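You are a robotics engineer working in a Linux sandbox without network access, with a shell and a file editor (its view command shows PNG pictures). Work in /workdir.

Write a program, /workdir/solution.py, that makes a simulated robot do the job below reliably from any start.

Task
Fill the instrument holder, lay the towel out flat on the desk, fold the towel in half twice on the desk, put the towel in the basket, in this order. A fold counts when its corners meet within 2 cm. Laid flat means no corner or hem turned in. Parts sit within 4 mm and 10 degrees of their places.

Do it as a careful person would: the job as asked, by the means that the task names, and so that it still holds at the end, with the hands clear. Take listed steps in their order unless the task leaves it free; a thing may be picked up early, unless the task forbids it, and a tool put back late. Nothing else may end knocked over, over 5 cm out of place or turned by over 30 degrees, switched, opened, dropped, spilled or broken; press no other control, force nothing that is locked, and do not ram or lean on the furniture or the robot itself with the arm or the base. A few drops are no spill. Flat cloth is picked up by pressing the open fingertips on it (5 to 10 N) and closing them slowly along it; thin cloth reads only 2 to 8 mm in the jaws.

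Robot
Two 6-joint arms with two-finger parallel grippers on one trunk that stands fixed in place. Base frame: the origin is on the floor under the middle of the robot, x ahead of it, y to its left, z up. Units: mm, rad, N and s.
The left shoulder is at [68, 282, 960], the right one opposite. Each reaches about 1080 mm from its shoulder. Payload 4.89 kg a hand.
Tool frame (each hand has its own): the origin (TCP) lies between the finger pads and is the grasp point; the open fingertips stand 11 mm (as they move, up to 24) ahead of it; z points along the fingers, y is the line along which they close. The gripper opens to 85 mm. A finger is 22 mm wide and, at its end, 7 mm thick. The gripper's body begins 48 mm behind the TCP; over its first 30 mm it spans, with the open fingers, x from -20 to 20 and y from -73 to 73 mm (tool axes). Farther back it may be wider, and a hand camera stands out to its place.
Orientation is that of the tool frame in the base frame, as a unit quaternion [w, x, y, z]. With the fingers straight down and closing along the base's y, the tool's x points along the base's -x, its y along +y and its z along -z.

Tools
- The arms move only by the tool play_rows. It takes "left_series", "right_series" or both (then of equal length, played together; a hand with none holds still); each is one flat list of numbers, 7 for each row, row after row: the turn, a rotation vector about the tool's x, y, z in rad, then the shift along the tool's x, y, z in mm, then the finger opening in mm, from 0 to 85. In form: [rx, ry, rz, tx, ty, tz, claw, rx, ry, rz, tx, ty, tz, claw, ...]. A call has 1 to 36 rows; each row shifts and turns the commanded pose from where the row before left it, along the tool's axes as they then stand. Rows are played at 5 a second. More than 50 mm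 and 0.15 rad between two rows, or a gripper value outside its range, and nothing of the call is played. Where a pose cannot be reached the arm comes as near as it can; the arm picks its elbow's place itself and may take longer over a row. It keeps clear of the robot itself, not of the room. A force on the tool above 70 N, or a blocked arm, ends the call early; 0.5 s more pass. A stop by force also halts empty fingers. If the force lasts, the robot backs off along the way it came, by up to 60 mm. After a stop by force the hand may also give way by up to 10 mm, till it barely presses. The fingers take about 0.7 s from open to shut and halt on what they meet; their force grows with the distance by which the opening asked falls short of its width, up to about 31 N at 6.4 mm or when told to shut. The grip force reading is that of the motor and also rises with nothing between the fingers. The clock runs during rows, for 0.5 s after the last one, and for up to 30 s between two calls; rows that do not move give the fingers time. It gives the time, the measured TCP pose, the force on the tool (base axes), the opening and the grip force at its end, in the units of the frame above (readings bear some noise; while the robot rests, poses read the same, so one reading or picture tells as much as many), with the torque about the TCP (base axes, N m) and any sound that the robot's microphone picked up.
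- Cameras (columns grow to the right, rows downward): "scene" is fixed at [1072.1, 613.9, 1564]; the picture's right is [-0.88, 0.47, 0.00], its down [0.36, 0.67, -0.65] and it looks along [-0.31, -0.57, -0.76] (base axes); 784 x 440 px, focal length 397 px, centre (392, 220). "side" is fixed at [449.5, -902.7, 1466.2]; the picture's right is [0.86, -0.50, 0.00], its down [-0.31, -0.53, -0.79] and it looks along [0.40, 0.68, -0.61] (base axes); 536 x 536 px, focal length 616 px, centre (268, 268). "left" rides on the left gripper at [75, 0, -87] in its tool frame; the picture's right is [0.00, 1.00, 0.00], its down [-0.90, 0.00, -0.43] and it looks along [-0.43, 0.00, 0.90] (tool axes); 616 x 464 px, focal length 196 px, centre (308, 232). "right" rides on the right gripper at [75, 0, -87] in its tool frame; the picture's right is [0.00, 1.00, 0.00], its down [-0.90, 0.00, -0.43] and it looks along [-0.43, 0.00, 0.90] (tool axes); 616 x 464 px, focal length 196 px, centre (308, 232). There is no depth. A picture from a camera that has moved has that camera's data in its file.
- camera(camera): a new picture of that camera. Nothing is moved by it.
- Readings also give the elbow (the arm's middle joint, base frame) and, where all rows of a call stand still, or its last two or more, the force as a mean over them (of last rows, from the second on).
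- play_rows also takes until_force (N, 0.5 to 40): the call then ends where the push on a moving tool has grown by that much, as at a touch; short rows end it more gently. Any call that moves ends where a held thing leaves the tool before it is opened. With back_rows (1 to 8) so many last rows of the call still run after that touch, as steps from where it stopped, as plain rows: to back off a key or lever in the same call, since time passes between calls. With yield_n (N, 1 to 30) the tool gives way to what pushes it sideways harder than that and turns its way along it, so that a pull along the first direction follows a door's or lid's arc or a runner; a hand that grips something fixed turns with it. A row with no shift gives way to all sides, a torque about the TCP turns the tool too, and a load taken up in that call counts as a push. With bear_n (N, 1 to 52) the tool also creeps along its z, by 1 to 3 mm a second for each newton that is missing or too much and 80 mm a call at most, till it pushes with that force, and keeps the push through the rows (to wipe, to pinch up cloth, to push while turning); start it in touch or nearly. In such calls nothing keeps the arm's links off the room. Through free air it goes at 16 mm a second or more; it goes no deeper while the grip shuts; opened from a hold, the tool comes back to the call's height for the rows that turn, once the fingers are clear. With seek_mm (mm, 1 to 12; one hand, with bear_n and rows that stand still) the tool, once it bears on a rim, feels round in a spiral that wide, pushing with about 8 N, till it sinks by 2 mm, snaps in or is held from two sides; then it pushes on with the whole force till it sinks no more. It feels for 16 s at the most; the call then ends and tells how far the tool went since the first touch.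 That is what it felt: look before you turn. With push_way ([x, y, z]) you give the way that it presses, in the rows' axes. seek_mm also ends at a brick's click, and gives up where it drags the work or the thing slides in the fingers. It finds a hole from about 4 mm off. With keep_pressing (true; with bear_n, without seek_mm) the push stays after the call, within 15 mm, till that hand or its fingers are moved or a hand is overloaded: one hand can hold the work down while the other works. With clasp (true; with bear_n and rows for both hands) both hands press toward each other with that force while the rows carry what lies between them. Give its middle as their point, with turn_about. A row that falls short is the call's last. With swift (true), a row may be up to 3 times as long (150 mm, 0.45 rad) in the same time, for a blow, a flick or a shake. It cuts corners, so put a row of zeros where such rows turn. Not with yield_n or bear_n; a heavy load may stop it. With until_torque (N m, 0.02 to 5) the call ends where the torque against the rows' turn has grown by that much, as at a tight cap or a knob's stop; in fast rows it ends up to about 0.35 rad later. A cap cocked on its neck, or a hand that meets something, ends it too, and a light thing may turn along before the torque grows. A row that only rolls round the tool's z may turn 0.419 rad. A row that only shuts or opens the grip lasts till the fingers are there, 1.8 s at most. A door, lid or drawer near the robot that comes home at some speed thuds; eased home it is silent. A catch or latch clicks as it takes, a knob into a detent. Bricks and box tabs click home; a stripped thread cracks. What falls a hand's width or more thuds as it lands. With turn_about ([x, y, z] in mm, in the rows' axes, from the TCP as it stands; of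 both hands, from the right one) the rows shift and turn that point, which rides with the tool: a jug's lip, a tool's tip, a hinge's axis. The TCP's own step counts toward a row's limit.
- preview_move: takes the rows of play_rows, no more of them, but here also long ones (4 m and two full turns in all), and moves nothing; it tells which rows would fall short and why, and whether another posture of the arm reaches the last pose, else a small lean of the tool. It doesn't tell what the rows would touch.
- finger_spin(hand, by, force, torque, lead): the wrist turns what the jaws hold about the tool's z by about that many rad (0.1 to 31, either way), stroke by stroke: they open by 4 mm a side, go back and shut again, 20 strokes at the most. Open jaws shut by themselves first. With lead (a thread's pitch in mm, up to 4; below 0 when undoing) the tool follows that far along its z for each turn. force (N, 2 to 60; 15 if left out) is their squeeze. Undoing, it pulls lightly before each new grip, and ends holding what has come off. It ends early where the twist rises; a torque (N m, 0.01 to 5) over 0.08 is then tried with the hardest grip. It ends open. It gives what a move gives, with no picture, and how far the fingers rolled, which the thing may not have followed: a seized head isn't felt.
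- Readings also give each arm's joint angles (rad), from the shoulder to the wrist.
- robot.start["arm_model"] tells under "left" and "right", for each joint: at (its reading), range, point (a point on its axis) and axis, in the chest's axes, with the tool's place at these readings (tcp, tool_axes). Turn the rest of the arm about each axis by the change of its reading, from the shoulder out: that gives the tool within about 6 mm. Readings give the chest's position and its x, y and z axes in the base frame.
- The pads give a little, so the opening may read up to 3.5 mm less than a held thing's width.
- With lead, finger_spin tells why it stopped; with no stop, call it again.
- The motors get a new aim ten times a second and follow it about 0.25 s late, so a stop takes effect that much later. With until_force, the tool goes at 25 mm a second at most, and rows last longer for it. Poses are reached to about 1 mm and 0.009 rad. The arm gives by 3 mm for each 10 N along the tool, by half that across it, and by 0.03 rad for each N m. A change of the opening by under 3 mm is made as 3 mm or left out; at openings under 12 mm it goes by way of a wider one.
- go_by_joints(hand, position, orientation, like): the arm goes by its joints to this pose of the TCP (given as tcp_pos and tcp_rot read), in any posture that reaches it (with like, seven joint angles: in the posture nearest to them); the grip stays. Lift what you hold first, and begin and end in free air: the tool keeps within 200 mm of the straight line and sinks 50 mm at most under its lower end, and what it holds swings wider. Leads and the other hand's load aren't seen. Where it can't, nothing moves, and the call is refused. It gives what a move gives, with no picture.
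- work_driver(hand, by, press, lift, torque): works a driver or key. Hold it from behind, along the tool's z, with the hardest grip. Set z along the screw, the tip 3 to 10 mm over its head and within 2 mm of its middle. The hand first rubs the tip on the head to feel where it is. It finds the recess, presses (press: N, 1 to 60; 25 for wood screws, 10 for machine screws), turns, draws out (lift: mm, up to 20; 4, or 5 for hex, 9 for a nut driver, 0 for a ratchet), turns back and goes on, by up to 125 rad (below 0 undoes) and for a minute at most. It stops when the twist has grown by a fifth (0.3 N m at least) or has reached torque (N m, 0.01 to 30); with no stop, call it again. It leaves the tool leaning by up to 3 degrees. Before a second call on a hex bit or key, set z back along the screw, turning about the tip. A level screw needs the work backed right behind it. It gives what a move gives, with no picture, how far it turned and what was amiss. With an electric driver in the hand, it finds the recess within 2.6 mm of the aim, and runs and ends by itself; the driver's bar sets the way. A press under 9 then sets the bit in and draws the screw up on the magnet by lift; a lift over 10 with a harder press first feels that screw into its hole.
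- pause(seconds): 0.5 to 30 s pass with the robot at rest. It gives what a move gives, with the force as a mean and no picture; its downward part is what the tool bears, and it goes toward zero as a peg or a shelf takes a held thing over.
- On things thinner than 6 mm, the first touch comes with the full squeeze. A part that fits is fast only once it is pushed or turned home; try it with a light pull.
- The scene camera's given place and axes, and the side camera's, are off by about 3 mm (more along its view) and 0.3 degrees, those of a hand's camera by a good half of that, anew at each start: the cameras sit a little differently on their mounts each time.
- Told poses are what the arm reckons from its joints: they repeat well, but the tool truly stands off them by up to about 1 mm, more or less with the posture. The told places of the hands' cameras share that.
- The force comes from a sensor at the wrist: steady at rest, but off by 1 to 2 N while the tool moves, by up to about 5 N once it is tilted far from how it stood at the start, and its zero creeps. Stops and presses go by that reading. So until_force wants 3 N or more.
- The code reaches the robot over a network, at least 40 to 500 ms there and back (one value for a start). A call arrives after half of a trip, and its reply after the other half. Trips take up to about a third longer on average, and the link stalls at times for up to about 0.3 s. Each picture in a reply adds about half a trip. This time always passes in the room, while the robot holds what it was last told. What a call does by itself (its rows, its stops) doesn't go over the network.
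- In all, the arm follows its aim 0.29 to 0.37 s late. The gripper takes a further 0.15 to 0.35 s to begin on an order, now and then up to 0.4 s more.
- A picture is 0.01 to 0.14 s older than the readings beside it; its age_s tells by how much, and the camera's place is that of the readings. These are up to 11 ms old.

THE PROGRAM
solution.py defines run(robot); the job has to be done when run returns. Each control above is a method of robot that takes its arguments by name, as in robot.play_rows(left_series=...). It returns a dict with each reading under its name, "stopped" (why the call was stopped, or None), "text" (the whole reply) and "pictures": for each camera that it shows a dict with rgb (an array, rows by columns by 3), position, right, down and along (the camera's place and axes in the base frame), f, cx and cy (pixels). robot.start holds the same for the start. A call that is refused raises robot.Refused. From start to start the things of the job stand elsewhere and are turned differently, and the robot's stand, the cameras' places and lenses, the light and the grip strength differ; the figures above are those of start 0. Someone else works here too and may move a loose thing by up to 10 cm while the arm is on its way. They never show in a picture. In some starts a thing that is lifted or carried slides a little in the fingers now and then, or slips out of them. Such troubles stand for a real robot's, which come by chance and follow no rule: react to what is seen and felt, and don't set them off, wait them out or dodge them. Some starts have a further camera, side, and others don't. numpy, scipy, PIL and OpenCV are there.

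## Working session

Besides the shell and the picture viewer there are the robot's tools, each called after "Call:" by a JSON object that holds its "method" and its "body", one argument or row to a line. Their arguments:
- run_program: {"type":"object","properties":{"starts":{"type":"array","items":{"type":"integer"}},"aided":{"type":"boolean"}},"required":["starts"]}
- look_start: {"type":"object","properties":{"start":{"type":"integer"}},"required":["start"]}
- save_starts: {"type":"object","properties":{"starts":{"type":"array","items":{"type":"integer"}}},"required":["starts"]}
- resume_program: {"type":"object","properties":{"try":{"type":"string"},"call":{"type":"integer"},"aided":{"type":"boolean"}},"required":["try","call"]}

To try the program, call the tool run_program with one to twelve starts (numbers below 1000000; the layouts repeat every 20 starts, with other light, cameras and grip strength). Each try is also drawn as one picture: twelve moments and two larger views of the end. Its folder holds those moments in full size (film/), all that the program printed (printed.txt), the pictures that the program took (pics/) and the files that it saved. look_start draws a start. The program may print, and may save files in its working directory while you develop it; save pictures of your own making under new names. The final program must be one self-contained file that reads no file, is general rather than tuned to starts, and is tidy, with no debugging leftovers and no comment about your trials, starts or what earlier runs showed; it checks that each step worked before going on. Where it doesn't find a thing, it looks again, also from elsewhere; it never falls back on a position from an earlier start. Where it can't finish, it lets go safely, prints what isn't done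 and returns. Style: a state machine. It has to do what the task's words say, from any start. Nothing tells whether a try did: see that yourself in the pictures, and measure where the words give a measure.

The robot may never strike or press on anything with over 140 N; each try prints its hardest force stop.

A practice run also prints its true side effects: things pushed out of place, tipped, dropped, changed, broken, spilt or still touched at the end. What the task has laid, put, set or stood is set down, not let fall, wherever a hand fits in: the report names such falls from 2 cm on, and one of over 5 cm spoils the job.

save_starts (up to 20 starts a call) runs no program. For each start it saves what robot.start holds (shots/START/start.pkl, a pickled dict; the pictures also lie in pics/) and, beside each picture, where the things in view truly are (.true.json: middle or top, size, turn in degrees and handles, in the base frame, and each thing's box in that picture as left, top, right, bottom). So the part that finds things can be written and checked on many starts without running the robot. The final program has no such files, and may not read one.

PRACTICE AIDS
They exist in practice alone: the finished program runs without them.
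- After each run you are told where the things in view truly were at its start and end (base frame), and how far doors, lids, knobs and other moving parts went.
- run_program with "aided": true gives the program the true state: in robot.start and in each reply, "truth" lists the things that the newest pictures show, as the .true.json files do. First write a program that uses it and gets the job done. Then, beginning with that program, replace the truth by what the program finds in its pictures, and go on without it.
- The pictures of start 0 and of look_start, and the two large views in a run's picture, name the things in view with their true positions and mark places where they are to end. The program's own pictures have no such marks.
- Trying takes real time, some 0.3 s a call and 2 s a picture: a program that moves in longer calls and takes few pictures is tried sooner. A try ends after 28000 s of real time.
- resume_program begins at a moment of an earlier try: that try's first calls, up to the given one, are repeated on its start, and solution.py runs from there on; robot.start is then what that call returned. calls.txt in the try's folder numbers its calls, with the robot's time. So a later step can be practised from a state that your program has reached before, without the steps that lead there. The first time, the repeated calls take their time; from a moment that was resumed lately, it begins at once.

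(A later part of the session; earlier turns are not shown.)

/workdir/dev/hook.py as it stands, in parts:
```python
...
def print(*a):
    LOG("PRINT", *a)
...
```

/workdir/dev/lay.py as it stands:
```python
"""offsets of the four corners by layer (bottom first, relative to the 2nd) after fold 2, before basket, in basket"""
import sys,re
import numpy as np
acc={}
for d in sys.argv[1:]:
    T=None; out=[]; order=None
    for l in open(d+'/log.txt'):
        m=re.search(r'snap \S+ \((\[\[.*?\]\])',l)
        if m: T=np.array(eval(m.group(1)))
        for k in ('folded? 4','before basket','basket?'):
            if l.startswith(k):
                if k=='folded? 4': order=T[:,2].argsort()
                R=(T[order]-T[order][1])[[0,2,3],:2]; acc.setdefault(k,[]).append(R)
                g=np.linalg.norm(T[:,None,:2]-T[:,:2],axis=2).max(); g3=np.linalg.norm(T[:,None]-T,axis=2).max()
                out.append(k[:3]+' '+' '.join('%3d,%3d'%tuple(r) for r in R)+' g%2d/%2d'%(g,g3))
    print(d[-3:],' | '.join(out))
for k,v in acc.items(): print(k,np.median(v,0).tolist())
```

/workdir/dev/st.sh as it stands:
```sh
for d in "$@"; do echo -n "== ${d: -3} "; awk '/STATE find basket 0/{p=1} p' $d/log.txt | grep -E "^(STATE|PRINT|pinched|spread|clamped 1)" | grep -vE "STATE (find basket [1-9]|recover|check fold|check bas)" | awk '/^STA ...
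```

```bash
cd /workdir; for s in 102 111; do echo == $s; grep -vE '^  #' runs/024_start$s/log.txt | awk '/STATE find basket 0/{p=1} /STATE check basket/{p=0} !p' | cut -c1-170 | head -150; done
```

```text
== 102
STATE survey 0 0.0
holder [891.8 191.4 737.3] -84.74 1.0
option cowbell 0.99 [737.8 294.6 751.3] [ 1.8  1.6 -2.7  0.4  0. ]
option hand bell 0.94 [675.1 117.9 782.8] [ 3.1  1.9 -2.7  0.   0. ]
option tone block 0.94 [708.3 406.9 755.1] [ 1.3  1.9 -2.2  0.6  0. ]
option pitch pipe 0.94 [709.4 210.8 748.3] [ 2.4  1.8 -2.7  0.   0. ]
option tube shaker 0.93 [642.3 189.6 771.5] [ 2.3  1.6 -2.7  0.   0. ]
option tube shaker 0.9 [646.3 -16.7 771.5] [ 3.3  1.3 -2.7  0.   0. ]
option tone block 0.61 [716.2 378.5 755.1] [  9.2 -26.5  -2.2   0.4   0. ]
option tone block 0.59 [701.  433.2 755.1] [-6.  28.2 -2.2  0.8  0. ]
option cowbell 0.53 [734.9 319.5 751.3] [-1.1 26.5 -2.7  5.6  0. ]
touch [869 376] seen z 737.31 felt 740.1 [-0.2 -0.2  0.7]
calibrated [-0.6 -0.9 -1.9] [889.8 190.1 740.1] 1.0
option cowbell 0.99 [736.6 293.3 754.1] [0.6 0.3 0.1 0.4 0. ]
option tone block 0.95 [707.2 405.3 757.8] [0.2 0.3 0.6 0.5 0. ]
option hand bell 0.95 [673.3 117.8 785.6] [1.3 1.8 0.1 0.  0. ]
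option pitch pipe 0.94 [708.  209.7 751.1] [1.  0.7 0.1 0.  0. ]
option tube shaker 0.92 [644.5 -16.9 774.2] [1.5 1.1 0.1 0.  0. ]
option tube shaker 0.86 [640.7 189.5 774.2] [0.7 1.5 0.1 0.  0. ]
option tone block 0.64 [714.7 378.2 757.8] [  7.7 -26.8   0.6   0.4   0. ]
option tone block 0.59 [700.2 430.2 757.8] [-6.8 25.2  0.6  0.7  0. ]
option cowbell 0.54 [733.4 318.5 754.1] [-2.6 25.5  0.1 10.4  0. ]
edge 593.39
STATE pick part 0 38.3
plan tone block 11.26 lean 0.08 38 62
refit tone block [-0.8  0.4] 0.97 err [-0.7  0.6  0.6  0.6  0. ]
refit tone block [ 0.6 -0.2] 0.97 err [-0.   0.5  0.6  0.4  0. ]
STATE place part 0 54.6
in hand tone block [ 0.1 -0.1  0.2] 0.96 foot [-0.   0.   0.1] err [0.7 1.1 0.4 0.2 0. ] [0.7 1.  0.3 0.2 0. ]
holder [891.2 190.8 740.1] -84.84 1.0
insert tone block (0, 0) 0.48 [-0.1  0.4  1.9]
STATE pick part 1 68.3
plan cowbell 11.38 lean 0.08 72 85.0
refit cowbell [-0.3  0.2] 1.0 err [0.3 0.5 0.1 0.3 0. ]
refit cowbell [ 0.  -0.5] 0.84 err [0.3 0.1 0.1 0.5 0. ]
STATE place part 1 81.8
in hand cowbell [ 0.5 -0.1  0.1] 0.97 foot [-0.1  0.   0.5] err [ 0.6  0.6 -0.   0.2  0. ] [ 0.7  0.6 -0.5  0.2  0. ]
holder [889.  190.8 740.1] -84.84 1.0
insert cowbell (0, 0) -0.64 [-0.5 -0.2  0.5]
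STATE pick part 2 93.4
plan pitch pipe 11.94 lean 0.08 53 77
refit pitch pipe [-0.8  0.3] 0.91 err [0.2 1.  0.1 0.  0. ]
refit pitch pipe [-0.2 -0.1] 0.87 err [0.1 0.9 0.1 0.  0. ]
STATE place part 2 105.5
PRINT place part: a move ended early: stopped in row 8 (left hand): the held thing left the tool; the commanded pose is now the measured one
STATE set part down 0 108.1
STATE check holder 0 114.4
holder [889.4 190.  740.1] -84.78 0.96
holder [889.6 190.  740.1] -84.95 0.99
seated tone block colour 1.0 agree 0.87 raised 1.2 true [-1.6  0.   0.6  0.   0. ]
seated cowbell colour 1.0 agree 0.88 raised 3.05 true [0.4 1.4 0.1 0.  0. ]
seated pitch pipe colour 0.3 agree 0.54 raised 1.74 true [114.1 -89.5   6.1   0.    0. ]
seated hand bell colour 0.3 agree 0.43 raised 3.45 true [218.4  99.    6.1   0.    0. ]
seated tube shaker colour 0.3 agree 0.45 raised 1.6 true [320.7 -57.5   6.1   0.    0. ]
seated tube shaker colour 0.3 agree 0.46 raised 2.84 true [259.3 -62.9   6.1   0.    0. ]
option pitch pipe 0.93 [723.9 220.  751.1] [0.9 1.  0.1 0.  0. ]
option tube shaker 0.92 [644.2 -16.7 774.2] [1.2 1.3 0.1 0.  0. ]
option hand bell 0.9 [673.4 117.7 785.6] [1.4 1.7 0.1 0.  0. ]
option tube shaker 0.86 [640.9 188.7 774.2] [0.9 0.7 0.1 0.  0. ]
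STATE pick part 3 131.5
plan pitch pipe 11.95 lean 0.08 53 77
refit pitch pipe [-0.7  0.3] 0.91 err [0.2 1.3 0.1 0.  0. ]
refit pitch pipe [0.3 0.1] 0.87 err [0.5 1.4 0.1 0.  0. ]
STATE place part 3 154.6
in hand pitch pipe [ 0.2 -0.  -0.1] 0.93 foot [-0.1  0.   0.2] err [0.5 1.4 0.1 0.  0. ] [ 0.5  1.3 -0.1  0.   0. ]
holder [889.1 189.7 740.1] -85.01 0.94
insert pitch pipe (0, 0) 2.36 [ 0.  -0.4  1.4]
STATE pick part 4 166.3
plan hand bell 11.96 lean 0.08 15 39
refit hand bell [-0.3 -0.3] 0.99 err [1.1 1.4 0.1 0.  0. ]
refit hand bell [-0.6 -0. ] 0.94 err [0.5 1.4 0.1 0.  0. ]
STATE place part 4 176.0
in hand hand bell [-2.4  4.   0.7] 0.59 foot [ 4.8  0.  -2.4] err [ 1.2  1.9 -1.1  0.   2. ] [-3.   2.6  1.3  0.   2. ]
holder [889.6 190.3 740.1] -84.97 0.99
insert hand bell (0, 0) 14.92 [ 0.  -0.4  0.6]
in hand hand bell [-4.1  3.9  0.6] 0.65 foot [ 4.6 -0.  -4.1] err [-3.7  3.   1.2  0.   3. ] [-7.8  3.7  5.3  0.   3. ]
holder [889.7 190.5 740.1] -84.94 0.99
insert hand bell (0, 0) 18.9 [0.2 0.1 1.8]
in hand hand bell [ 3.   3.9 -0.3] 0.57 foot [3.6 0.  3. ] err [-7.5  3.9  5.6  0.   3. ] [-11.2   4.6   2.5   0.    3. ]
holder [889.9 190.5 740.1] -84.94 0.97
insert hand bell (1.8, 0) 16.16 [ 0.3 -0.7  0.8]
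in hand hand bell [0.1 0.  0.1] 0.54 foot [0.1 0.  0. ] err [-11.5   3.8   1.9   0.    3. ] [-11.6   3.8   1.9   0.    3. ]
holder [889.8 190.3 740.1] -84.93 0.98
insert hand bell (-1.8, 0) 16.21 [-0.4  0.3  0.7]
in hand hand bell [0.2 0.  0. ] 0.51 foot [0.  0.  0.2] err [-11.4   4.5   2.2   0.    3. ] [-11.4   4.5   2.    0.    3. ]
holder [889.7 190.8 740.1] -84.95 0.98
insert hand bell (0, 1.6) 16.29 [ 0.2 -0.7  0.3]
in hand hand bell [0.  0.  0.2] 0.59 foot [ 0.2  0.  -0. ] err [-11.    4.4   1.7   0.    3. ] [-11.1   4.4   1.7   0.    3. ]
holder [889.7 190.5 740.1] -84.98 0.98
insert hand bell (0, -1.6) 16.06 [-0.4 -0.1  0.8]
in hand hand bell [-0.   0.   0.4] 0.59 foot [ 0.5 -0.  -0.1] err [-10.9   4.4   2.1   0.    3. ] [-11.1   4.4   2.2   0.    3. ]
holder [889.8 190.4 740.1] -84.96 0.98
insert hand bell (3.4, 0) 15.87 [-0.2 -0.4  0.9]
in hand hand bell [-0.1 -0.  -0. ] 0.57 foot [-0.1  0.  -0. ] err [-10.9   4.4   1.6   0.    3. ] [-10.9   4.4   1.6   0.    3. ]
holder [889.9 190.4 740.1] -84.94 0.98
insert hand bell (-3.4, 0) 16.23 [-0.5 -0.2  1.1]
in hand hand bell [0.3 0.  0.1] 0.63 foot [0.1 0.  0.3] err [-11.7   4.3   1.7   0.    4. ] [-11.7   4.3   1.4   0.    4. ]
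holder [889.8 190.4 740.1] -84.97 0.98
insert hand bell (0, 0) 15.83 [ 0.2 -0.9  0.9]
in hand hand bell [0.  0.  0.2] 0.55 foot [0.2 0.  0. ] err [-10.9   3.5   2.1   0.    4. ] [-11.    3.5   2.1   0.    4. ]
holder [889.8 190.2 740.1] -84.95 0.98
PRINT place part: the hand bell does not go into its pocket
STATE set part down 1 219.5
STATE check holder 1 224.2
holder [889.6 189.2 740.1] -84.82 0.82
holder [890.1 190.1 740.1] -84.92 0.9
seated tone block colour 1.0 agree 0.79 raised 0.5 true [-1.1  0.2  0.6  0.1  0. ]
seated cowbell colour 1.0 agree 0.72 raised 2.99 true [1.  1.5 0.1 0.1 0. ]
seated pitch pipe colour 1.0 agree 0.9 raised 1.11 true [1.6 1.6 0.1 0.  0. ]
seated hand bell colour 1.0 agree 0.44 raised 4.16 true [ 42.  -12.9  12.1   0.   75. ]
seated tube shaker colour 0.3 agree 0.44 raised 1.42 true [321.2 -57.4   6.1   0.    0. ]
seated tube shaker colour 0.3 agree 0.49 raised 2.99 true [259.9 -62.8   6.1   0.    0. ]
option tube shaker 0.94 [644.4 -17.  774.2] [1.4 1.  0.1 0.  0. ]
option tube shaker 0.88 [641.3 188.8 774.2] [1.3 0.8 0.1 0.  0. ]
option hand bell 0.59 [854.5 225.1 765.7] [  5.   -2.8 -14.3   0.   75. ]
option hand bell 0.51 [852.7 224.5 773.5] [ 3.2 -3.4 -6.6  0.  75. ]
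STATE pick part 5 242.3
plan hand bell -26.56 lean 51.57 15 39
refit hand bell [-1.7  0.6] 0.54 err [  3.2  -2.8 -14.4   0.   75. ]
PRINT pick part: the fingers met something on the way to the hand bell
STATE set part down 2 261.1
STATE check holder 2 263.9
holder [889.8 190.6 740.1] -84.88 0.88
holder [889.9 189.9 740.1] -84.93 0.91
seated tone block colour 1.0 agree 0.81 raised 0.13 true [-1.2 -0.   0.6  0.1  0. ]
seated cowbell colour 1.0 agree 0.76 raised 3.72 true [1.8 2.3 0.1 0.1 0. ]
seated pitch pipe colour 1.0 agree 0.93 raised 0.49 true [1.5 1.4 0.1 0.  0. ]
seated hand bell colour 1.0 agree 0.43 raised 2.89 true [ 40.8 -13.   12.1   0.   75. ]
seated tube shaker colour 0.3 agree 0.43 raised 1.47 true [321.1 -57.5   6.1   0.    0. ]
seated tube shaker colour 0.3 agree 0.43 raised 1.84 true [259.7 -63.    6.1   0.    0. ]
option tube shaker 0.91 [644.6 -17.2 774.2] [1.6 0.8 0.1 0.  0. ]
option tube shaker 0.89 [641.3 188.6 774.2] [1.3 0.6 0.1 0.  0. ]
option hand bell 0.5 [852.7 225.9 768.8] [  2.2  -2.1 -11.2   0.   75. ]
option hand bell 0.49 [851.7 225.4 774.5] [ 1.2 -2.5 -5.6  0.  75. ]
option hand bell 0.45 [888.1 219.8 809. ] [38.1 -8.2 29.5  0.  75. ]
STATE pick part 6 281.2
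plan tube shaker 10.75 lean 8.59 36 60
refit tube shaker [-1.6  0.3] 0.99 err [-0.3  0.9  0.1  0.   0. ]
refit tube shaker [0.  0.2] 0.94 err [-0.3  1.1  0.1  0.   0. ]
STATE place part 5 303.0
in hand tube shaker [ 0.2 -0.   0.1] 0.96 foot [0.1 0.  0.1] err [0.2 1.1 0.5 0.  0. ] [0.2 1.1 0.3 0.  0. ]
holder [890.2 189.7 740.1] -84.94 0.76
insert tube shaker (0, 0) -0.05 [-0.2 -0.5  2.6]
STATE pick part 7 316.7
plan tube shaker 11.97 lean 0.08 36 60
refit tube shaker [-1.2  0.1] 1.0 err [0.4 0.8 0.1 0.  0. ]
refit tube shaker [-0.3  0.3] 0.92 err [0.1 1.2 0.1 0.  0. ]
STATE place part 6 328.1
in hand tube shaker [ 0.1 -0.1 -0.3] 0.88 foot [-0.3  0.   0.1] err [-0.4  0.9  0.1  0.   1. ] [-0.2  0.9  0.   0.   1. ]
holder [890.  189.4 740.1] -84.96 0.77
== 111
STATE survey 0 0.0
holder [942.6 233.3 737. ] 2.26 1.0
option hand bell 0.98 [909.7  39.3 782.5] [ 3.7  1.3 -3.   0.   0. ]
option tube shaker 0.97 [719.3 -39.5 771.2] [ 3.3  0.5 -3.   0.   0. ]
option tube shaker 0.95 [720.  290.  771.2] [ 3.  1. -3.  0.  0.]
option tone block 0.93 [646.4 316.3 754.8] [ 2.4  1.3 -2.5 -0.   0. ]
option pitch pipe 0.92 [702.8 161.7 748. ] [ 2.8  0.7 -3.   0.   0. ]
option cowbell 0.89 [716.2  54.1 751. ] [ 3.2  1.1 -3.   0.3  0. ]
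option tone block 0.59 [644.6 338.9 754.8] [ 0.6 23.9 -2.5  0.5  0. ]
option tone block 0.49 [648.3 289.3 754.8] [  4.3 -25.7  -2.5  -0.1   0. ]
touch [929 418] seen z 737.01 felt 739.6 [-0.1  0.   0.5]
calibrated [-0.8 -2.8 -2.8] [939.2 232.3 739.6] 1.0
option hand bell 0.98 [906.3  38.7 785.1] [ 0.3  0.7 -0.4  0.   0. ]
option tube shaker 0.94 [716.9 288.7 773.8] [-0.1 -0.3 -0.4  0.   0. ]
option pitch pipe 0.94 [699.9 160.8 750.6] [-0.1 -0.2 -0.4  0.   0. ]
option tone block 0.93 [643.6 315.2 757.4] [-0.4  0.2  0.1 -0.1  0. ]
option tube shaker 0.92 [716.4 -39.6 773.8] [ 0.4  0.4 -0.4  0.   0. ]
option cowbell 0.88 [713.2  53.9 753.6] [ 0.2  0.9 -0.4  0.2  0. ]
option tone block 0.51 [641.2 347.8 757.4] [-2.8 32.8  0.1  0.5  0. ]
option tone block 0.5 [645.4 288.7 757.4] [  1.4 -26.3   0.1  -0.2   0. ]
edge 593.16
STATE pick part 0 41.6
plan tone block 8.75 lean 17.19 38 62
refit tone block [-0.5 -0.1] 0.99 err [-0.9  0.1  0.1 -0.   0. ]
refit tone block [-0.2  0.1] 0.92 err [-1.2  0.2  0.1 -0.1  0. ]
STATE place part 0 58.9
in hand tone block [ 0.6  0.  -0.4] 0.97 foot [0.  0.  0.6] err [0.4 0.4 0.1 0.1 0. ] [ 0.5  0.4 -0.5  0.1  0. ]
holder [938.8 233.1 739.6] 2.28 0.98
insert tone block (0, 0) 12.11 [-0.6 -0.1 -0.3]
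in hand tone block [-0.7  0.   0.8] 0.79 foot [ 0.2 -0.  -0.8] err [ 0.1  0.8 -0.9  0.2  2. ] [-0.1  0.8 -0.2  0.2  2. ]
holder [938.9 233.5 739.6] 2.27 0.96
insert tone block (0, 0) 10.35 [-0.6 -0.3 -0.2]
in hand tone block [-1.  -0.   0.1] 0.57 foot [-0.2  0.  -0.9] err [ 0.4  0.4 -0.9  0.2  4. ] [0.4 0.4 0.1 0.2 4. ]
holder [938.6 233.1 739.6] 2.28 0.98
insert tone block (1.8, 0) 9.93 [-0.9 -0.2 -0.4]
in hand tone block [ 5.6  0.1 -0.3] 0.7 foot [ 1.7 -0.   5.3] err [0.5 0.9 0.5 0.1 7. ] [ 0.5  0.9 -5.   0.1  7. ]
holder [939.  233.  739.6] 2.3 0.96
insert tone block (-1.8, 0) 1.93 [-0.1 -0.6  1.6]
STATE pick part 1 89.2
plan cowbell 8.98 lean 0.08 42 66
refit cowbell [-0.7  0.5] 0.98 err [-0.5  1.4 -0.4 -0.3  0. ]
refit cowbell [ 0.4 -0.1] 0.91 err [-0.1  1.3 -0.4 -0.1  0. ]
STATE place part 1 103.9
in hand cowbell [2.2 0.  0.2] 0.96 foot [0.1 0.  2.2] err [ 0.9  0.  -0.9  0.4  0. ] [ 0.8  0.  -3.1  0.4  0. ]
holder [938.4 231.3 739.6] 2.23 0.85
insert cowbell (0, 0) 10.84 [ 0.1 -0.1 -0.8]
in hand cowbell [ 1.8  0.2 -0. ] 0.76 foot [0.1 0.  1.8] err [ 0.4  0.5 -1.8  0.4  3. ] [ 0.3  0.5 -3.5  0.4  3. ]
holder [938.4 231.5 739.6] 2.29 0.86
insert cowbell (0, 0) 7.49 [-0.1  0.2 -1. ]
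proud 1 11.5 room 25.0
proud after easing 1 2.1
STATE pick part 2 132.4
plan pitch pipe 9.55 lean 17.19 53 77
refit pitch pipe [-0.6 -0.2] 0.9 err [-0.7 -0.4 -0.4  0.   0. ]
refit pitch pipe [-0.3  0.3] 0.82 err [-1.  -0.1 -0.4  0.   0. ]
STATE place part 2 146.2
in hand pitch pipe [-0.1 -0.1 -0. ] 0.96 foot [-0.1 -0.  -0.1] err [-0.4  0.8 -0.1  0.   0. ] [-0.4  0.7  0.   0.   0. ]
holder [939.1 231.3 739.6] 2.29 0.85
insert pitch pipe (0, 0) 2.52 [-0.7  0.2  1.7]
proud 2 1.68 room 25.0
STATE pick part 3 166.1
plan hand bell 10.75 lean 8.59 15 39
refit hand bell [-0.5 -0.4] 0.94 err [-0.2  0.3 -0.4  0.   0. ]
refit hand bell [-0.5 -0.2] 0.93 err [-0.7  0.1 -0.4  0.   0. ]
STATE place part 3 177.2
in hand hand bell [-0.3 -0.  -0.1] 0.88 foot [-0.2  0.  -0.2] err [-0.8 -0.2 -1.2  0.   0. ] [-0.7 -0.2 -0.9  0.   0. ]
holder [939.1 232.  739.6] 2.27 0.89
insert hand bell (0, 0) 0.45 [-0.1  0.1  0.8]
STATE pick part 4 190.6
plan tube shaker 10.53 lean 8.59 36 60
refit tube shaker [-0.6  0.7] 0.99 err [-0.8  0.3 -0.4  0.   0. ]
refit tube shaker [-0.  -0.4] 0.95 err [-0.8 -0.  -0.4  0.   0. ]
STATE place part 4 203.2
in hand tube shaker [ 0.1 -0.   0.1] 0.99 foot [0. 0. 0.] err [-0.7  0.8 -0.9  0.   0. ] [-0.7  0.8 -1.   0.   0. ]
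holder [939.7 233.  739.6] 2.28 0.96
insert tube shaker (0, 0) 0.05 [-0.2  0.2  2.8]
STATE pick part 5 217.8
plan tube shaker 8.96 lean 17.19 36 60
refit tube shaker [-1.2 -0.3] 0.98 err [-0.8  0.1 -0.4  0.   0. ]
refit tube shaker [-0.2  0.5] 0.83 err [-1.1  0.7 -0.4  0.   0. ]
STATE place part 5 231.5
PRINT place part: a move ended early: stopped in row 20 (left hand): the held thing left the tool; the commanded pose is now the measured one
STATE set part down 0 236.7
STATE check holder 0 240.0
holder [938.8 233.  739.6] 2.22 0.92
holder [939.  232.  739.6] 2.28 0.91
seated tone block colour 1.0 agree 0.96 raised 12.25 true [-1.2 -1.  -6.9 -0.7  8. ]
seated cowbell colour 1.0 agree 0.8 raised 0.73 true [-0.4 -0.7 -0.4  0.3  0. ]
seated pitch pipe colour 1.0 agree 0.86 raised 0.06 true [-0.1  1.7 -0.4  0.   0. ]
seated hand bell colour 1.0 agree 0.82 raised 0.13 true [-1.   1.1 -0.4  0.   0. ]
seated tube shaker colour 1.0 agree 0.83 raised 0.36 true [-2.1 -0.8 -0.4  0.   0. ]
seated tube shaker colour 0.3 agree 0.43 raised 1.75 true [  0.3 -62.4  -0.4   0.    0. ]
option tube shaker 0.9 [1038.    42.6  757.6] [ 0.4  2.4 -0.4  0.  90. ]
option tone block 0.89 [897.7 293.  770.7] [-0.2  0.   0.4 -0.5  8. ]
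option tube shaker 0.77 [1002.6  301.2  780.2] [-1.5  0.2  0.1  0.   0. ]
option tube shaker 0.75 [1002.   301.1  781.1] [-2.   0.1  0.9  0.   0. ]
option tone block 0.72 [888.2 292.6 772.5] [-9.7 -0.4  2.2 -0.8  8. ]
option tone block 0.52 [869.1 292.2 773.2] [-28.9  -0.8   3.   -1.3   8. ]
option tone block 0.52 [860.2 291.5 775.6] [-37.7  -1.5   5.3  -0.4   8. ]
option tone block 0.51 [917.  293.6 770.6] [19.   0.6  0.3 -1.2  8. ]
option tone block 0.5 [923.2 294.  768.2] [25.3  1.  -2.1 -0.6  8. ]
option tube shaker 0.48 [1024.5   58.2  757.6] [-12.9  17.9  -0.4   0.   90. ]
option tube shaker 0.46 [1030.3  311.2  778.3] [27.1 10.5 -2.7  0.   0. ]
STATE pick part 6 258.9
plan tone block -3.82 lean 25.78 38 50
refit tone block [ 0.8 -0. ] 1.0 err [ 0.6 -0.1  0.4 -0.4  8. ]
refit tone block [-0.5  0.2] 0.99 err [ 0.5  0.1  0.2 -0.3  8. ]
STATE place part 6 279.4
in hand tone block [-0.4 -0.   0.4] 0.87 foot [ 0.   0.  -0.4] err [-0.8  0.5  0.5 -0.4  1. ] [-0.9  0.5  0.9 -0.4  1. ]
holder [939.  232.7 739.6] 2.33 0.91
insert tone block (0, 0) 0.94 [-0.7 -0.6  1.8]
STATE pick part 7 291.0
PRINT pick part: the tube shaker is out of reach
STATE set part down 1 291.0
STATE check holder 1 294.7
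holder [938.8 232.1 739.6] 2.26 0.92
holder [939.2 232.2 739.6] 2.3 0.97
seated tone block colour 1.0 agree 0.96 raised 1.37 true [-0.1  0.1  0.1  0.3  0. ]
seated cowbell colour 1.0 agree 0.8 raised 0.19 true [-0.3 -0.5 -0.4  0.3  0. ]
seated pitch pipe colour 1.0 agree 0.85 raised 0.29 true [ 0.   1.9 -0.4  0.   0. ]
seated hand bell colour 1.0 agree 0.82 raised -0.66 true [-0.9  1.3 -0.4  0.   0. ]
seated tube shaker colour 1.0 agree 0.84 raised 0.08 true [-2.  -0.6 -0.4  0.   0. ]
seated tube shaker colour 0.3 agree 0.45 raised 1.0 true [  0.4 -62.2  -0.4   0.    0. ]
option tube shaker 0.92 [1038.8   43.5  757.6] [ 0.4  1.8 -0.4  0.  90. ]
option tube shaker 0.8 [1002.9  301.4  779.4] [-1.1  0.4 -0.8  0.   0. ]
option tube shaker 0.69 [1000.8  300.9  782.8] [-3.2 -0.1  2.7  0.   0. ]
STATE pick part 8 314.1
PRINT pick part: the tube shaker is out of reach
STATE set part down 2 314.1
STATE check holder 2 322.2
holder [938.8 233.8 739.6] 2.18 0.97
holder [939.2 232.3 739.6] 2.29 0.97
seated tone block colour 1.0 agree 0.9 raised 1.6 true [-0.1  0.2  0.1  0.3  0. ]
seated cowbell colour 1.0 agree 0.77 raised 0.75 true [-0.3 -0.4 -0.4  0.3  0. ]
seated pitch pipe colour 1.0 agree 0.85 raised 0.51 true [ 0.   1.9 -0.4  0.   0. ]
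seated hand bell colour 1.0 agree 0.78 raised 0.11 true [-0.8  1.4 -0.4  0.   0. ]
seated tube shaker colour 1.0 agree 0.82 raised 0.79 true [-2.  -0.6 -0.4  0.   0. ]
seated tube shaker colour 0.3 agree 0.42 raised 1.61 true [  0.4 -62.1  -0.4   0.    0. ]
option tube shaker 0.87 [1037.4   44.5  757.6] [-1.   2.7 -0.4  0.  90. ]
option tube shaker 0.78 [1002.5  301.5  779.8] [-1.5  0.5 -0.4  0.   0. ]
option tube shaker 0.77 [1002.   301.3  780.5] [-2.   0.3  0.3  0.   0. ]
option tube shaker 0.46 [1041.5   67.9  757.6] [ 3.7 27.7 -0.4  0.  90. ]
STATE pick part 9 341.6
PRINT pick part: the tube shaker is out of reach
STATE set part down 3 341.6
STATE check holder 3 349.8
holder [938.8 232.7 739.6] 2.26 0.92
holder [939.2 232.2 739.6] 2.3 0.97
seated tone block colour 1.0 agree 0.85 raised 1.15 true [0.  0.2 0.1 0.3 0. ]
seated cowbell colour 1.0 agree 0.81 raised 1.0 true [-0.2 -0.5 -0.4  0.3  0. ]
```

```bash
cd /workdir; bash dev/st.sh runs/024_*; python3 dev/lay.py runs/024_*
```

```text
== 101 ; basket@250; corner@257 r4.1; tail@277 l4.3; diagonal@313 g535; neighbour@339 r4.3; flat@355 g250; ck@377; over@381 [2.4,2.4] g257; ck@441; fold@460 [2.4,2.4]; fold@502; put@562; ck@630; 1@650 !the holder is filled and the
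== 102 ; basket@388; corner@394 r4.0; tail@417 l9.2; diagonal@466 g376; tail@476 l4.3; diagonal@516 g535; neighbour@541 r4.0; flat@556 g230; ck@578; over@582 [2.3,2.3] g260; ck@628; fold@660 [2.3,2.3]; fold@713; put@771; ck@835; part@855 !the fingers met something on; part@871; ck@874; part@891; part@908; part@932; ck@932; part@949 !the fingers met something on; part@965; ck@968; part@986 !the fingers met something on; part@1002; ck@1005; part@1022 !the hand bell is not where i; part@1038; ck@1041; part@1058 !the fingers met something on; part@1073; ck@1076; part@1095 !the fingers met something on; part@1110; ck@1113; 1@1130 !the holder is filled and the
== 103 ; basket@233; corner@239 r7.2; tail@255 l7.9; diagonal@285 g417; tail@296 l4.3; diagonal@334 g538; neighbour@360; hands@372 r4.0; tail@402 l4.3; diagonal@441 g538; neighbour@466 r6.5; flat@485 g266; ck@508; over@511 [2.9,2.9] g259; ck@558; fold@576 [2.9,2.9]; fold@628; put@686; ck@762; 1@781 !the holder is filled and the
== 104 ; basket@219; corner@225 r4.3; tail@245 l4.0; diagonal@277 g539; neighbour@301 r4.3; flat@317 g251; ck@340; fold@344 [2.3,2.3]; fold@398; put@458; ck@524; 1@544 !the holder is filled and the
== 105 ; basket@248; corner@254 r4.8; tail@271 l4.0; diagonal@305 g535; neighbour@333 r4.5; flat@351 g252; ck@375; over@408 [2.8,2.8] g257; ck@469; fold@488 [2.8,2.8]; fold@546; put@610; ck@692; 1@713 !the holder is filled and the
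== 107 ; basket@236; corner@242 r6.0; tail@263 l4.0; diagonal@297 g538; neighbour@321 r4.0; flat@336 g241; ck@359 !the towel does not lie flat; corner@376 r6.0; tail@394 l4.0; diagonal@428 g534; neighbour@456 r3.5; flat@472 g249; ck@496; fold@515 [2.8,2.8]; fold@572; put@649; ck@718; 1@739 !the holder is filled and the
== 108 ; basket@232; corner@238 r3.6; tail@255 l4.4; diagonal@289 g419; tail@301 r3.6; diagonal@344 g535; neighbour@368 r4.1; flat@383 g252; ck@405; over@424 [2.7,2.7] g264; ck@471; fold@505 [2.7,2.7]; fold@562; put@640; ck@709; 1@730 !the holder is filled and the
== 109 ; basket@218; corner@224 r4.5; tail@244 l8.4; diagonal@277 g453; tail@289 l3.8; diagonal@328 g537; neighbour@353 r4.5; flat@371 g238; ck@393 !the towel does not lie flat; corner@409 r3.8; tail@427 l3.8; diagonal@460 g539; neighbour@485 r3.8; flat@501 g249; ck@524; over@528 [2.4,2.4] g260; ck@575; fold@593 [4.5,11.2]; fold@660; put@720 !the hem is not in the jaws; tail@766 l6.3; diagonal@799 g429; tail@809 r4.9; diagonal@848 g472; tail@860 l3.8; diagonal@900 g537; neighbour@924 r3.8; flat@939 g248; ck@961; over@965 [2.8,2.8] g260; ck@1014; fold@1032 [2.8,2.4]; fold@1074; put@1136
== 111 
== 112 ; basket@236; corner@243 r10.4; tail@258 l8.3; diagonal@293 g413; tail@304 r4.4; diagonal@347 g433; tail@357 l6.0; diagonal@396 g470; tail@407 r4.7; diagonal@447 g487; tail@459 l3.9; diagonal@500 g522; neighbour@528; hands@537 r5.7; tail@568 l4.4; diagonal@606 g534; neighbour@634 r4.4; flat@649 g243; ck@673; over@677 [2.9,2.9] g261; ck@725; fold@744 [2.9,2.9]; fold@801; put@876; ck@959; 1@980 !the holder is filled and the
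== 116 ; basket@217; corner@223 r4.8; tail@237 l3.6; diagonal@268 g537; neighbour@294 r4.4; flat@308 g251; ck@332 !the towel does not lie flat; corner@347 r4.8; tail@363 l3.6; diagonal@400 g517; neighbour@424 r4.0; flat@439 g246; ck@463; over@482 [2.7,2.7] g260; ck@527; fold@545 [2.7,2.7]; fold@585; put@658; ck@721; 1@740 !the holder is filled and the
== 118 ; basket@225; corner@232 r4.4; tail@252 l4.0; diagonal@288 g535; neighbour@314; hands@327 r3.1; tail@372 l7.6; diagonal@412 g534; tail@424 l8.0; diagonal@464 g535; tail@477 l7.1; diagonal@518 g537; neighbour@544; hands@554 r7.6; tail@585 l4.0; diagonal@625 g536; neighbour@651 r4.0; flat@666 g250; ck@690; over@709 [2.3,2.3] g260; ck@758; fold@777 [2.3,2.3]; fold@835; put@911; ck@979; 1@1000 !the holder is filled and the
101 fol  -5,  1   4,  1  -5,  3 g 9/18 | bef  -2, -5  -2,  3  -5, -8 g11/18 | bas   0, -3   1,  2   1, -9 g11/19
102 fol  -5,  0   3,  1  -6,  3 g 9/19 | bef   0, -4  -2,  2  -4,-10 g12/21 | bas   1, -1   1,  2   0,-10 g12/21
103 fol  -4,  4 -10,  3 -13,  5 g13/19 | bef  -3, -2  -3,-10  -6,-16 g17/21 | bas -13, -7  -2,-10  -5,-18 g18/22
104 fol  -4,  2   6,  1   1,  0 g10/21 | bef  -1, -3  -1,  5  -1, -1 g 8/25 | bas  -3, -2   3,  4   4, -1 g 8/25
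105 fol  -4,  2   4, -1   2, -1 g 8/20 | bef  -2, -3   1,  3   0, -2 g 6/18 | bas   0,  0   2,  4   2,  0 g 4/23
107 fol  -4,  0   5,  0  -1, -1 g 9/19 | bef   1, -4   0,  3   0, -4 g 7/20 | bas   0, -5   0,  2   0, -6 g 8/18
108 fol  -5,  2   4, -3   3, -1 g10/19 | bef  -2, -4   3,  4   1,  0 g 9/18 | bas  -9, -4   4,  6   4,  2 g16/23
109 fol  -5,-16  13,  6  14,-23 g29/31 | bef  16, -6  -4, 12  23,  9 g27/29 | fol  -5,  1   8, -1   3, -3 g13/23 | bef  -2, -5   1,  7   0,  1 g12/22
111 
112 fol  -3,  0   1,  2  -7,  5 g 8/19 | bef   0, -3  -2, -1  -6,-12 g13/21 | bas   0, -1  -1, -2  -3,-13 g13/21
116 fol  -6, -1   9, -2   4, -3 g15/19 | bef   1, -6   3,  7   1,  1 g13/20 | bas  -2, -6   1,  6   3,  0 g12/20
118 fol  -4,  3  -8,  4  -9,  5 g10/18 | bef  -3, -3  -5,-10  -7,-15 g16/22 | bas -26,-14  -2, -6  -5,-12 g29/29
folded? 4 [[-4.5, 1.0], [4.0, 1.0], [0.0, -0.5]]
before basket [[-1.5, -4.0], [-1.5, 3.0], [-0.5, -3.0]]
basket? [[-1.0, -3.5], [1.0, 2.0], [0.5, -7.5]]
```

```bash
cd /workdir; sed -n 150,347p src/30_rigid.py; grep -B2 'in hand hand bell' runs/024_start102/log.txt | grep snap | head -3; grep -B2 'in hand hand bell' runs/024_start111/log.txt | grep snap | head -3; cat dev/raw.py; ls dev/*.py
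```

```text
    points, ways, pixels = points[keep], ways[keep], pixels[keep]
    if not keep.any():
        return points, pixels, pixels, np.zeros(0)
    way = unit(view.pixels(apply(seen_as, points + ways)) - pixels)
    normal = across(way)
    steps = np.arange(-reach - 1, reach + 1.01, 0.5)
    lines = pixels[:, None] + steps[:, None] * normal[:, None]
    profile = sum(sample(view.rgb, lines + k * way[:, None]) for k in (-1.2, 0, 1.2)) / 3
    change = profile[:, 2:] - profile[:, :-2]
    strength = change[..., 1] if model.signed else np.sqrt((change ** 2).mean(-1))
    strength = strength / (profile.mean((1, 2))[:, None] + 20)
    before, here, after, steps = strength[:, :-2], strength[:, 1:-1], strength[:, 2:], steps[2:-2]
    peaks = np.where((here >= before) & (here >= after), np.maximum(here, 0), 0)
    best = np.arange(len(here)), (np.sqrt(peaks) * np.exp(-(steps / reach) ** 2)).argmax(1)
    bend = np.minimum(before[best] - 2 * here[best] + after[best], -1e-6)
    offset = steps[best[1]] + 0.25 * np.clip((before[best] - after[best]) / bend, -1, 1)
    return points, normal, pixels + offset[:, None] * normal, ramp(peaks[best], 0.012, 0.05)


def align(views, model, seen_as, spread, reaches=(8, 6, 4, 3, 2, 2)):
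    """Fit numbers so that the model's edges meet those of the pictures.

    seen_as(numbers, view) is the model's pose in that view's camera; spread tells how far
    each number may be expected to lie from zero.  Returns the numbers and the share of the
    model's visible edges that the pictures confirm.
    """
    spread = np.array(spread, float)
    numbers, agreement = np.zeros(len(spread)), 0.0
    for reach in reaches:
        found = [find_edges(view, model, seen_as(numbers * spread, view), reach) for view in views]
        weight = np.concatenate([item[3] for item in found])
        if len(weight) < 12:
            return numbers * spread, 0.0

        def misfit(values):
            return np.concatenate([
                ((view.pixels(apply(seen_as(values * spread, view), points)) - pixels) * normal).sum(1)
                for view, (points, normal, pixels, _) in zip(views, found)])

        error = misfit(numbers)
        slope = np.array([misfit(numbers + step) - error for step in np.eye(len(spread)) * 1e-3]).T * 1e3
        for _ in range(4):
            weighted = slope.T * weight / (1 + (error / (0.25 * reach)) ** 2)
            step = -np.linalg.solve(weighted @ slope + 2 * np.eye(len(spread)),
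                                    weighted @ error + 2 * numbers)
            numbers, error = numbers + step, error + slope @ step
        agreement = np.mean(weight * (abs(error) < 1.2))
    return numbers * spread, agreement


def fit_pose(views, model, guess, spread=(6, 6, 0, 0, 0, 0.1), **options):
    """Refine a pose; spread is its freedom along and about the base's axes."""
    def moved(six):
        return pose(guess[:3, 3]) @ nudge(six) @ pose(rotation=guess)

    numbers, agreement = align(views, model, lambda six, view: inverse(view.camera) @ moved(six),
                               spread, **options)
    return moved(numbers), agreement


def calibrate(views, guess):
    """How the hand camera sits on its mount, and the holder's pose, from views all round it."""
    def seen_as(numbers, view):
        return inverse(view.told @ nudge(numbers[:6])) @ guess @ nudge(numbers[6:])

    numbers, agreement = align(views, Holder(), seen_as, [2, 2, 3] + [0.005] * 3 + [6, 6, 0.3, 0, 0, 0.1],
                               reaches=(9, 8, 6, 4, 3, 2, 2))
    return nudge(numbers[:6]), guess @ nudge(numbers[6:]), agreement


def stencil(outlines, yaw, step, radius):
    """The outlines, turned by yaw and filled, on a square patch of a Grid."""
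    half = int(radius / step)
    patch = np.zeros((2 * half + 1, 2 * half + 1), np.uint8)
    for outline in outlines:
        cells = (outline @ turn(UP * yaw)[:2, :2].T / step + half)[:, ::-1]
        cv2.fillPoly(patch, [np.round(cells * 16).astype(np.int32)], 1, shift=4)
    return np.float32(patch)


def correlate(image, patch):
    return cv2.filter2D(np.float32(image), -1, patch / patch.sum(), borderType=cv2.BORDER_CONSTANT)


def spot_holder(views, grid, desk_z, filled=()):
    """The holder's rough pose, from its pattern of red pockets in grey foam."""
    red, foam = (grid.colour(views, name, desk_z + Holder.foam) for name in ("red", "dark"))
    outlines = [outline + middle for _, middle, outline in Holder.pockets]
    empty = [outline for number, outline in enumerate(outlines) if number not in filled]
    best = (-np.inf, None)
    for yaw in np.radians(np.arange(0, 360, 3)):
        tray, rim = (stencil([box_outline(*np.add(Holder.size, more))], yaw, grid.step, 175)
                     for more in (-14, 20))
        score = correlate(foam - red, tray - stencil(outlines, yaw, grid.step, 175))
        score -= correlate(foam + red, rim - tray)
        if empty:
            score += correlate(red, stencil(empty, yaw, grid.step, 175))
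        if score.max() > best[0]:
            best = score.max(), upright(grid.xy.reshape(-1, 2)[score.argmax()], desk_z, yaw)
    return best[1]


def spot_basket(views, grid, desk_z):
    """The pose of the white basket on the wooden desk, and how well its edges agree."""
    white, red = (grid.colour(views, name, desk_z + Basket.top) for name in ("grey", "towel"))
    best = (-np.inf, None)
    for yaw in np.radians(np.arange(-90, 90, 4)):
        body, halo = (stencil([box_outline(*np.add(Basket.size, more))], yaw, grid.step, 220)
                      for more in (0, 40))
        score = correlate(white + 0.7 * red, body) - correlate(white, halo - body)
        if score.max() > best[0]:
            best = score.max(), upright(grid.xy.reshape(-1, 2)[score.argmax()], desk_z, yaw)
    place, agreement = fit_pose(views, Basket.shape, best[1])
    return place, agreement * (best[0] > 0.35)


def spot_edge(views, desk_z):
    """The x of the desk's near edge, where wood gives way to the grey floor."""
    grid = Grid((400, -300), (800, 400), 1.0)
    wood, count = grid.merge(views, [ramp(view.blue, 0.34, 0.04) for view in views], desk_z)
    rise = np.percentile((wood[8:] - wood[:-8]) * (count[:-8] > 0.9), 70, axis=1)
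    weight = np.maximum(rise - rise.max() / 2, 0)
    if rise.max() < 0.4:
        raise Setback("the desk's edge is not in view")
    return weight @ grid.xy[4:-4, 0, 0] / weight.sum()


def peaks(score, grid, count, apart):
    """The cells of the highest scores that lie this far apart."""
    score = score.copy()
    for _ in range(count):
        cell = np.unravel_index(score.argmax(), score.shape)
        yield cell, score[cell]
        score[dist(grid.xy, grid.xy[cell]) < apart] = -np.inf


def spot_kind(views, grid, allowed, kind, way, support, perched):
    """Likely poses of such a part that rests this way at the support's height, perhaps askew."""
    rest, level, symmetry = way
    own, wood = (grid.colour(views, name, support + level) for name in (kind.colour, "desk"))
    lines = grid.lines(views, support + level)
    outline = hull_of(apply(rest, kind.shape.pieces[0]))
    yaws = [0.0] if symmetry == ROUND else np.radians(np.arange(0, 360 / symmetry, 7.5))
    scores = []
    for yaw in yaws:
        body = stencil([outline], yaw, grid.step, 75)
        halo = cv2.dilate(body, cv2.getStructuringElement(cv2.MORPH_ELLIPSE, (11, 11))) - body
        border = line_ways(cv2.GaussianBlur(body, (0, 0), 0.7), 0.1, 0.3)
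        score = correlate(own, body) + sum(
            cv2.filter2D(image, -1, patch) for image, patch in zip(lines, border)) / np.hypot(*border).sum()
        scores.append(score if perched else score + correlate(0.3 * (wood - 1) - 0.5 * own, halo))
    freedom = (4, 4, 4 * perched, 0.15 * perched, 0.15 * perched, 0.1 * (symmetry != ROUND))
    for cell, score in peaks(np.where(allowed, np.max(scores, 0), -1), grid, 3, 25):
        if score > 0.35:
            guess = upright(grid.xy[cell], support, yaws[np.argmax([layer[cell] for layer in scores])])
            place, agreement = fit_pose(views, kind.shape, guess @ rest, freedom, reaches=(5, 4, 4, 3, 2, 2))
            score = agreement * colour_share(views, kind, place, perched) - 0.04 * perched
            yield Part(kind, place, freedom, score)


def colour_share(views, kind, place, on_foam):
    """From 0.3 to 1: how well the pictures show this kind's colour within a part at this place."""
    colour = "wood" if on_foam and kind.colour == "pale wood" else kind.colour
    body = kind.shape.pieces[0]
    points = apply(place, np.vstack([body + (body.mean(0) - body) * share for share in (0.3, 0.6)]))
    seen = sum(sample(view.free, view.project(points)).sum() for view in views)
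    own = sum(sample(view.free * view.colour(colour), view.project(points)).sum() for view in views)
    return 0.3 + 0.7 * ramp(own / max(seen, 1), 0.1, 0.6)


def spot_parts(views, grid, holder, filled, strays=False):
    """The parts that are not yet in their pockets; strays may lie toppled or on top of the holder."""
    wanted = [kind for number, kind in enumerate(Holder.kinds) if number not in filled]
    beside = outside(grid.xy, footprint(holder, box_outline(*Holder.size)))
    paper = ndimage.uniform_filter(grid.colour(views, "white", holder[2, 3]), (5, 80))
    on_desk = (beside > 5) & (paper < 0.4)  # the white card bears pictures of the parts
    supports = [(on_desk, 0, False)] + strays * [(beside < 0, 10, True), (beside < 25, 21, True)]
    options = [part for kind in dict.fromkeys(wanted) for way in kind.rests[:1 + strays]
               for allowed, height, perched in supports
               for part in spot_kind(views, grid, allowed, kind, way, holder[2, 3] + height, perched)]
    parts, taken = [], [Holder.seat(holder, number)[:3, 3] for number in filled]
    for part in sorted(options, key=lambda option: -option.score):
        LOG("option", part.kind.name, part.score, part.middle, ERR(part.kind, part.place)) if part.score > 0.45 else 0  #DBG
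        if part.score > 0.55 and part.kind in wanted and all(dist(part.middle, other) > 28 for other in taken):
            wanted.remove(part.kind)
            parts.append(part)
            taken.append(part.middle)
    return parts


def seated(views, holder, number):
    """Whether the pictures show this pocket with its part lying level on its floor."""
    kind, seat = Holder.kinds[number], Holder.seat(holder, number)
    place, agreement = fit_pose(views, kind.shape, seat, (1, 1, 3, 0.05, 0.05, 0), reaches=(5, 4, 3, 2, 2))
    foot = at(Holder.pockets[number][2], 0.0)
    raised = (apply(place, foot) - apply(seat, foot))[:, 2].max()
    LOG("seated", kind.name, "colour", colour_share(views, kind, place, True), "agree", agreement, "raised", raised, "true", ERR(kind, seat))  #DBG
    return agreement * colour_share(views, kind, place, True) > 0.45 and raised < 7
  #87 snap s026_left ([[884.0, -141.0, 743.0], [906.0, -32.0, 747.0], [804.0, -53.0, 747.0], [694.0, -279.0, 747.0]], 0.24, 799.0)
  #91 snap s027_left ([[884.0, -141.0, 743.0], [906.0, -32.0, 747.0], [804.0, -53.0, 747.0], [694.0, -279.0, 747.0]], 0.24, 799.0)
  #95 snap s028_left ([[884.0, -141.0, 743.0], [906.0, -32.0, 747.0], [804.0, -53.0, 747.0], [694.0, -279.0, 747.0]], 0.24, 799.0)
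  #89 snap s023_left ([[845.0, -211.0, 743.0], [902.0, -115.0, 754.0], [779.0, -109.0, 753.0], [634.0, -289.0, 744.0]], 0.22, 797.0)
"""raw.py cols scale files(pkl)..."""
exec(open('/workdir/dev/lib.py').read())
cols,sc=int(sys.argv[1]),float(sys.argv[2]); ims=[];lab=[]
for f in sys.argv[3:]:
    v=V(f); ims.append(np.uint8(255*(cv2.resize(v.bgr,None,fx=sc,fy=sc,interpolation=cv2.INTER_AREA)/255)**0.8)); lab.append(f.split('start')[-1][:-4])
mont(ims,cols,'/workdir/v/a.png',lab)
dev/base0.py
dev/build.py
dev/common.py
dev/e1.py
dev/e2.py
dev/e3.py
dev/e4.py
dev/e5.py
dev/e6.py
dev/ed.py
dev/fk.py
dev/fo.py
dev/geo.py
dev/hook.py
dev/lay.py
dev/lib.py
dev/mont.py
dev/pics.py
dev/pics2.py
dev/pin.py
dev/raw.py
dev/sq.py
dev/sub.py
dev/t.py
dev/t1.py
dev/t_aim.py
dev/t_blk.py
dev/t_box.py
dev/t_cal.py
dev/t_carry.py
dev/t_cloth.py
dev/t_col.py
dev/t_dim.py
dev/t_inhand2.py
dev/t_lay.py
dev/t_mock.py
dev/t_parts.py
dev/t_plan.py
dev/t_reach.py
dev/t_room.py
dev/t_seam.py
```

```bash
cd /workdir; grep -H '^in hand' runs/0{1[5-9],2}*/log.txt | sed 's#runs/##; s#/log.txt:in hand##' | python3 -c "
import sys,re,numpy as np
n=0
for l in sys.stdin:
    v=[np.array(x.split(),float) for x in re.findall(r'\[(.*?)\]',l)]
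    ag=float(re.search(r'\] (\S+) foot',l).group(1)); n+=1
    if len(v)==4 and (ag<0.7 or abs(v[1]).max()>1.5 or abs(v[2][:3]).max()>2.5) and '024_start102' not in l: print(l.split('[')[0],ag,'foot',v[1],'before',v[2][[0,1,2,4]],'after',v[3][:3])
print(n)
" | cut -c1-150
```

```text
Traceback (most recent call last):
  File "<string>", line 6, in <module>
    ag=float(re.search(r'\] (\S+) foot',l).group(1)); n+=1
             ^^^^^^^^^^^^^^^^^^^^^^^^^^^^^^^^^^^
AttributeError: 'NoneType' object has no attribute 'group'
```

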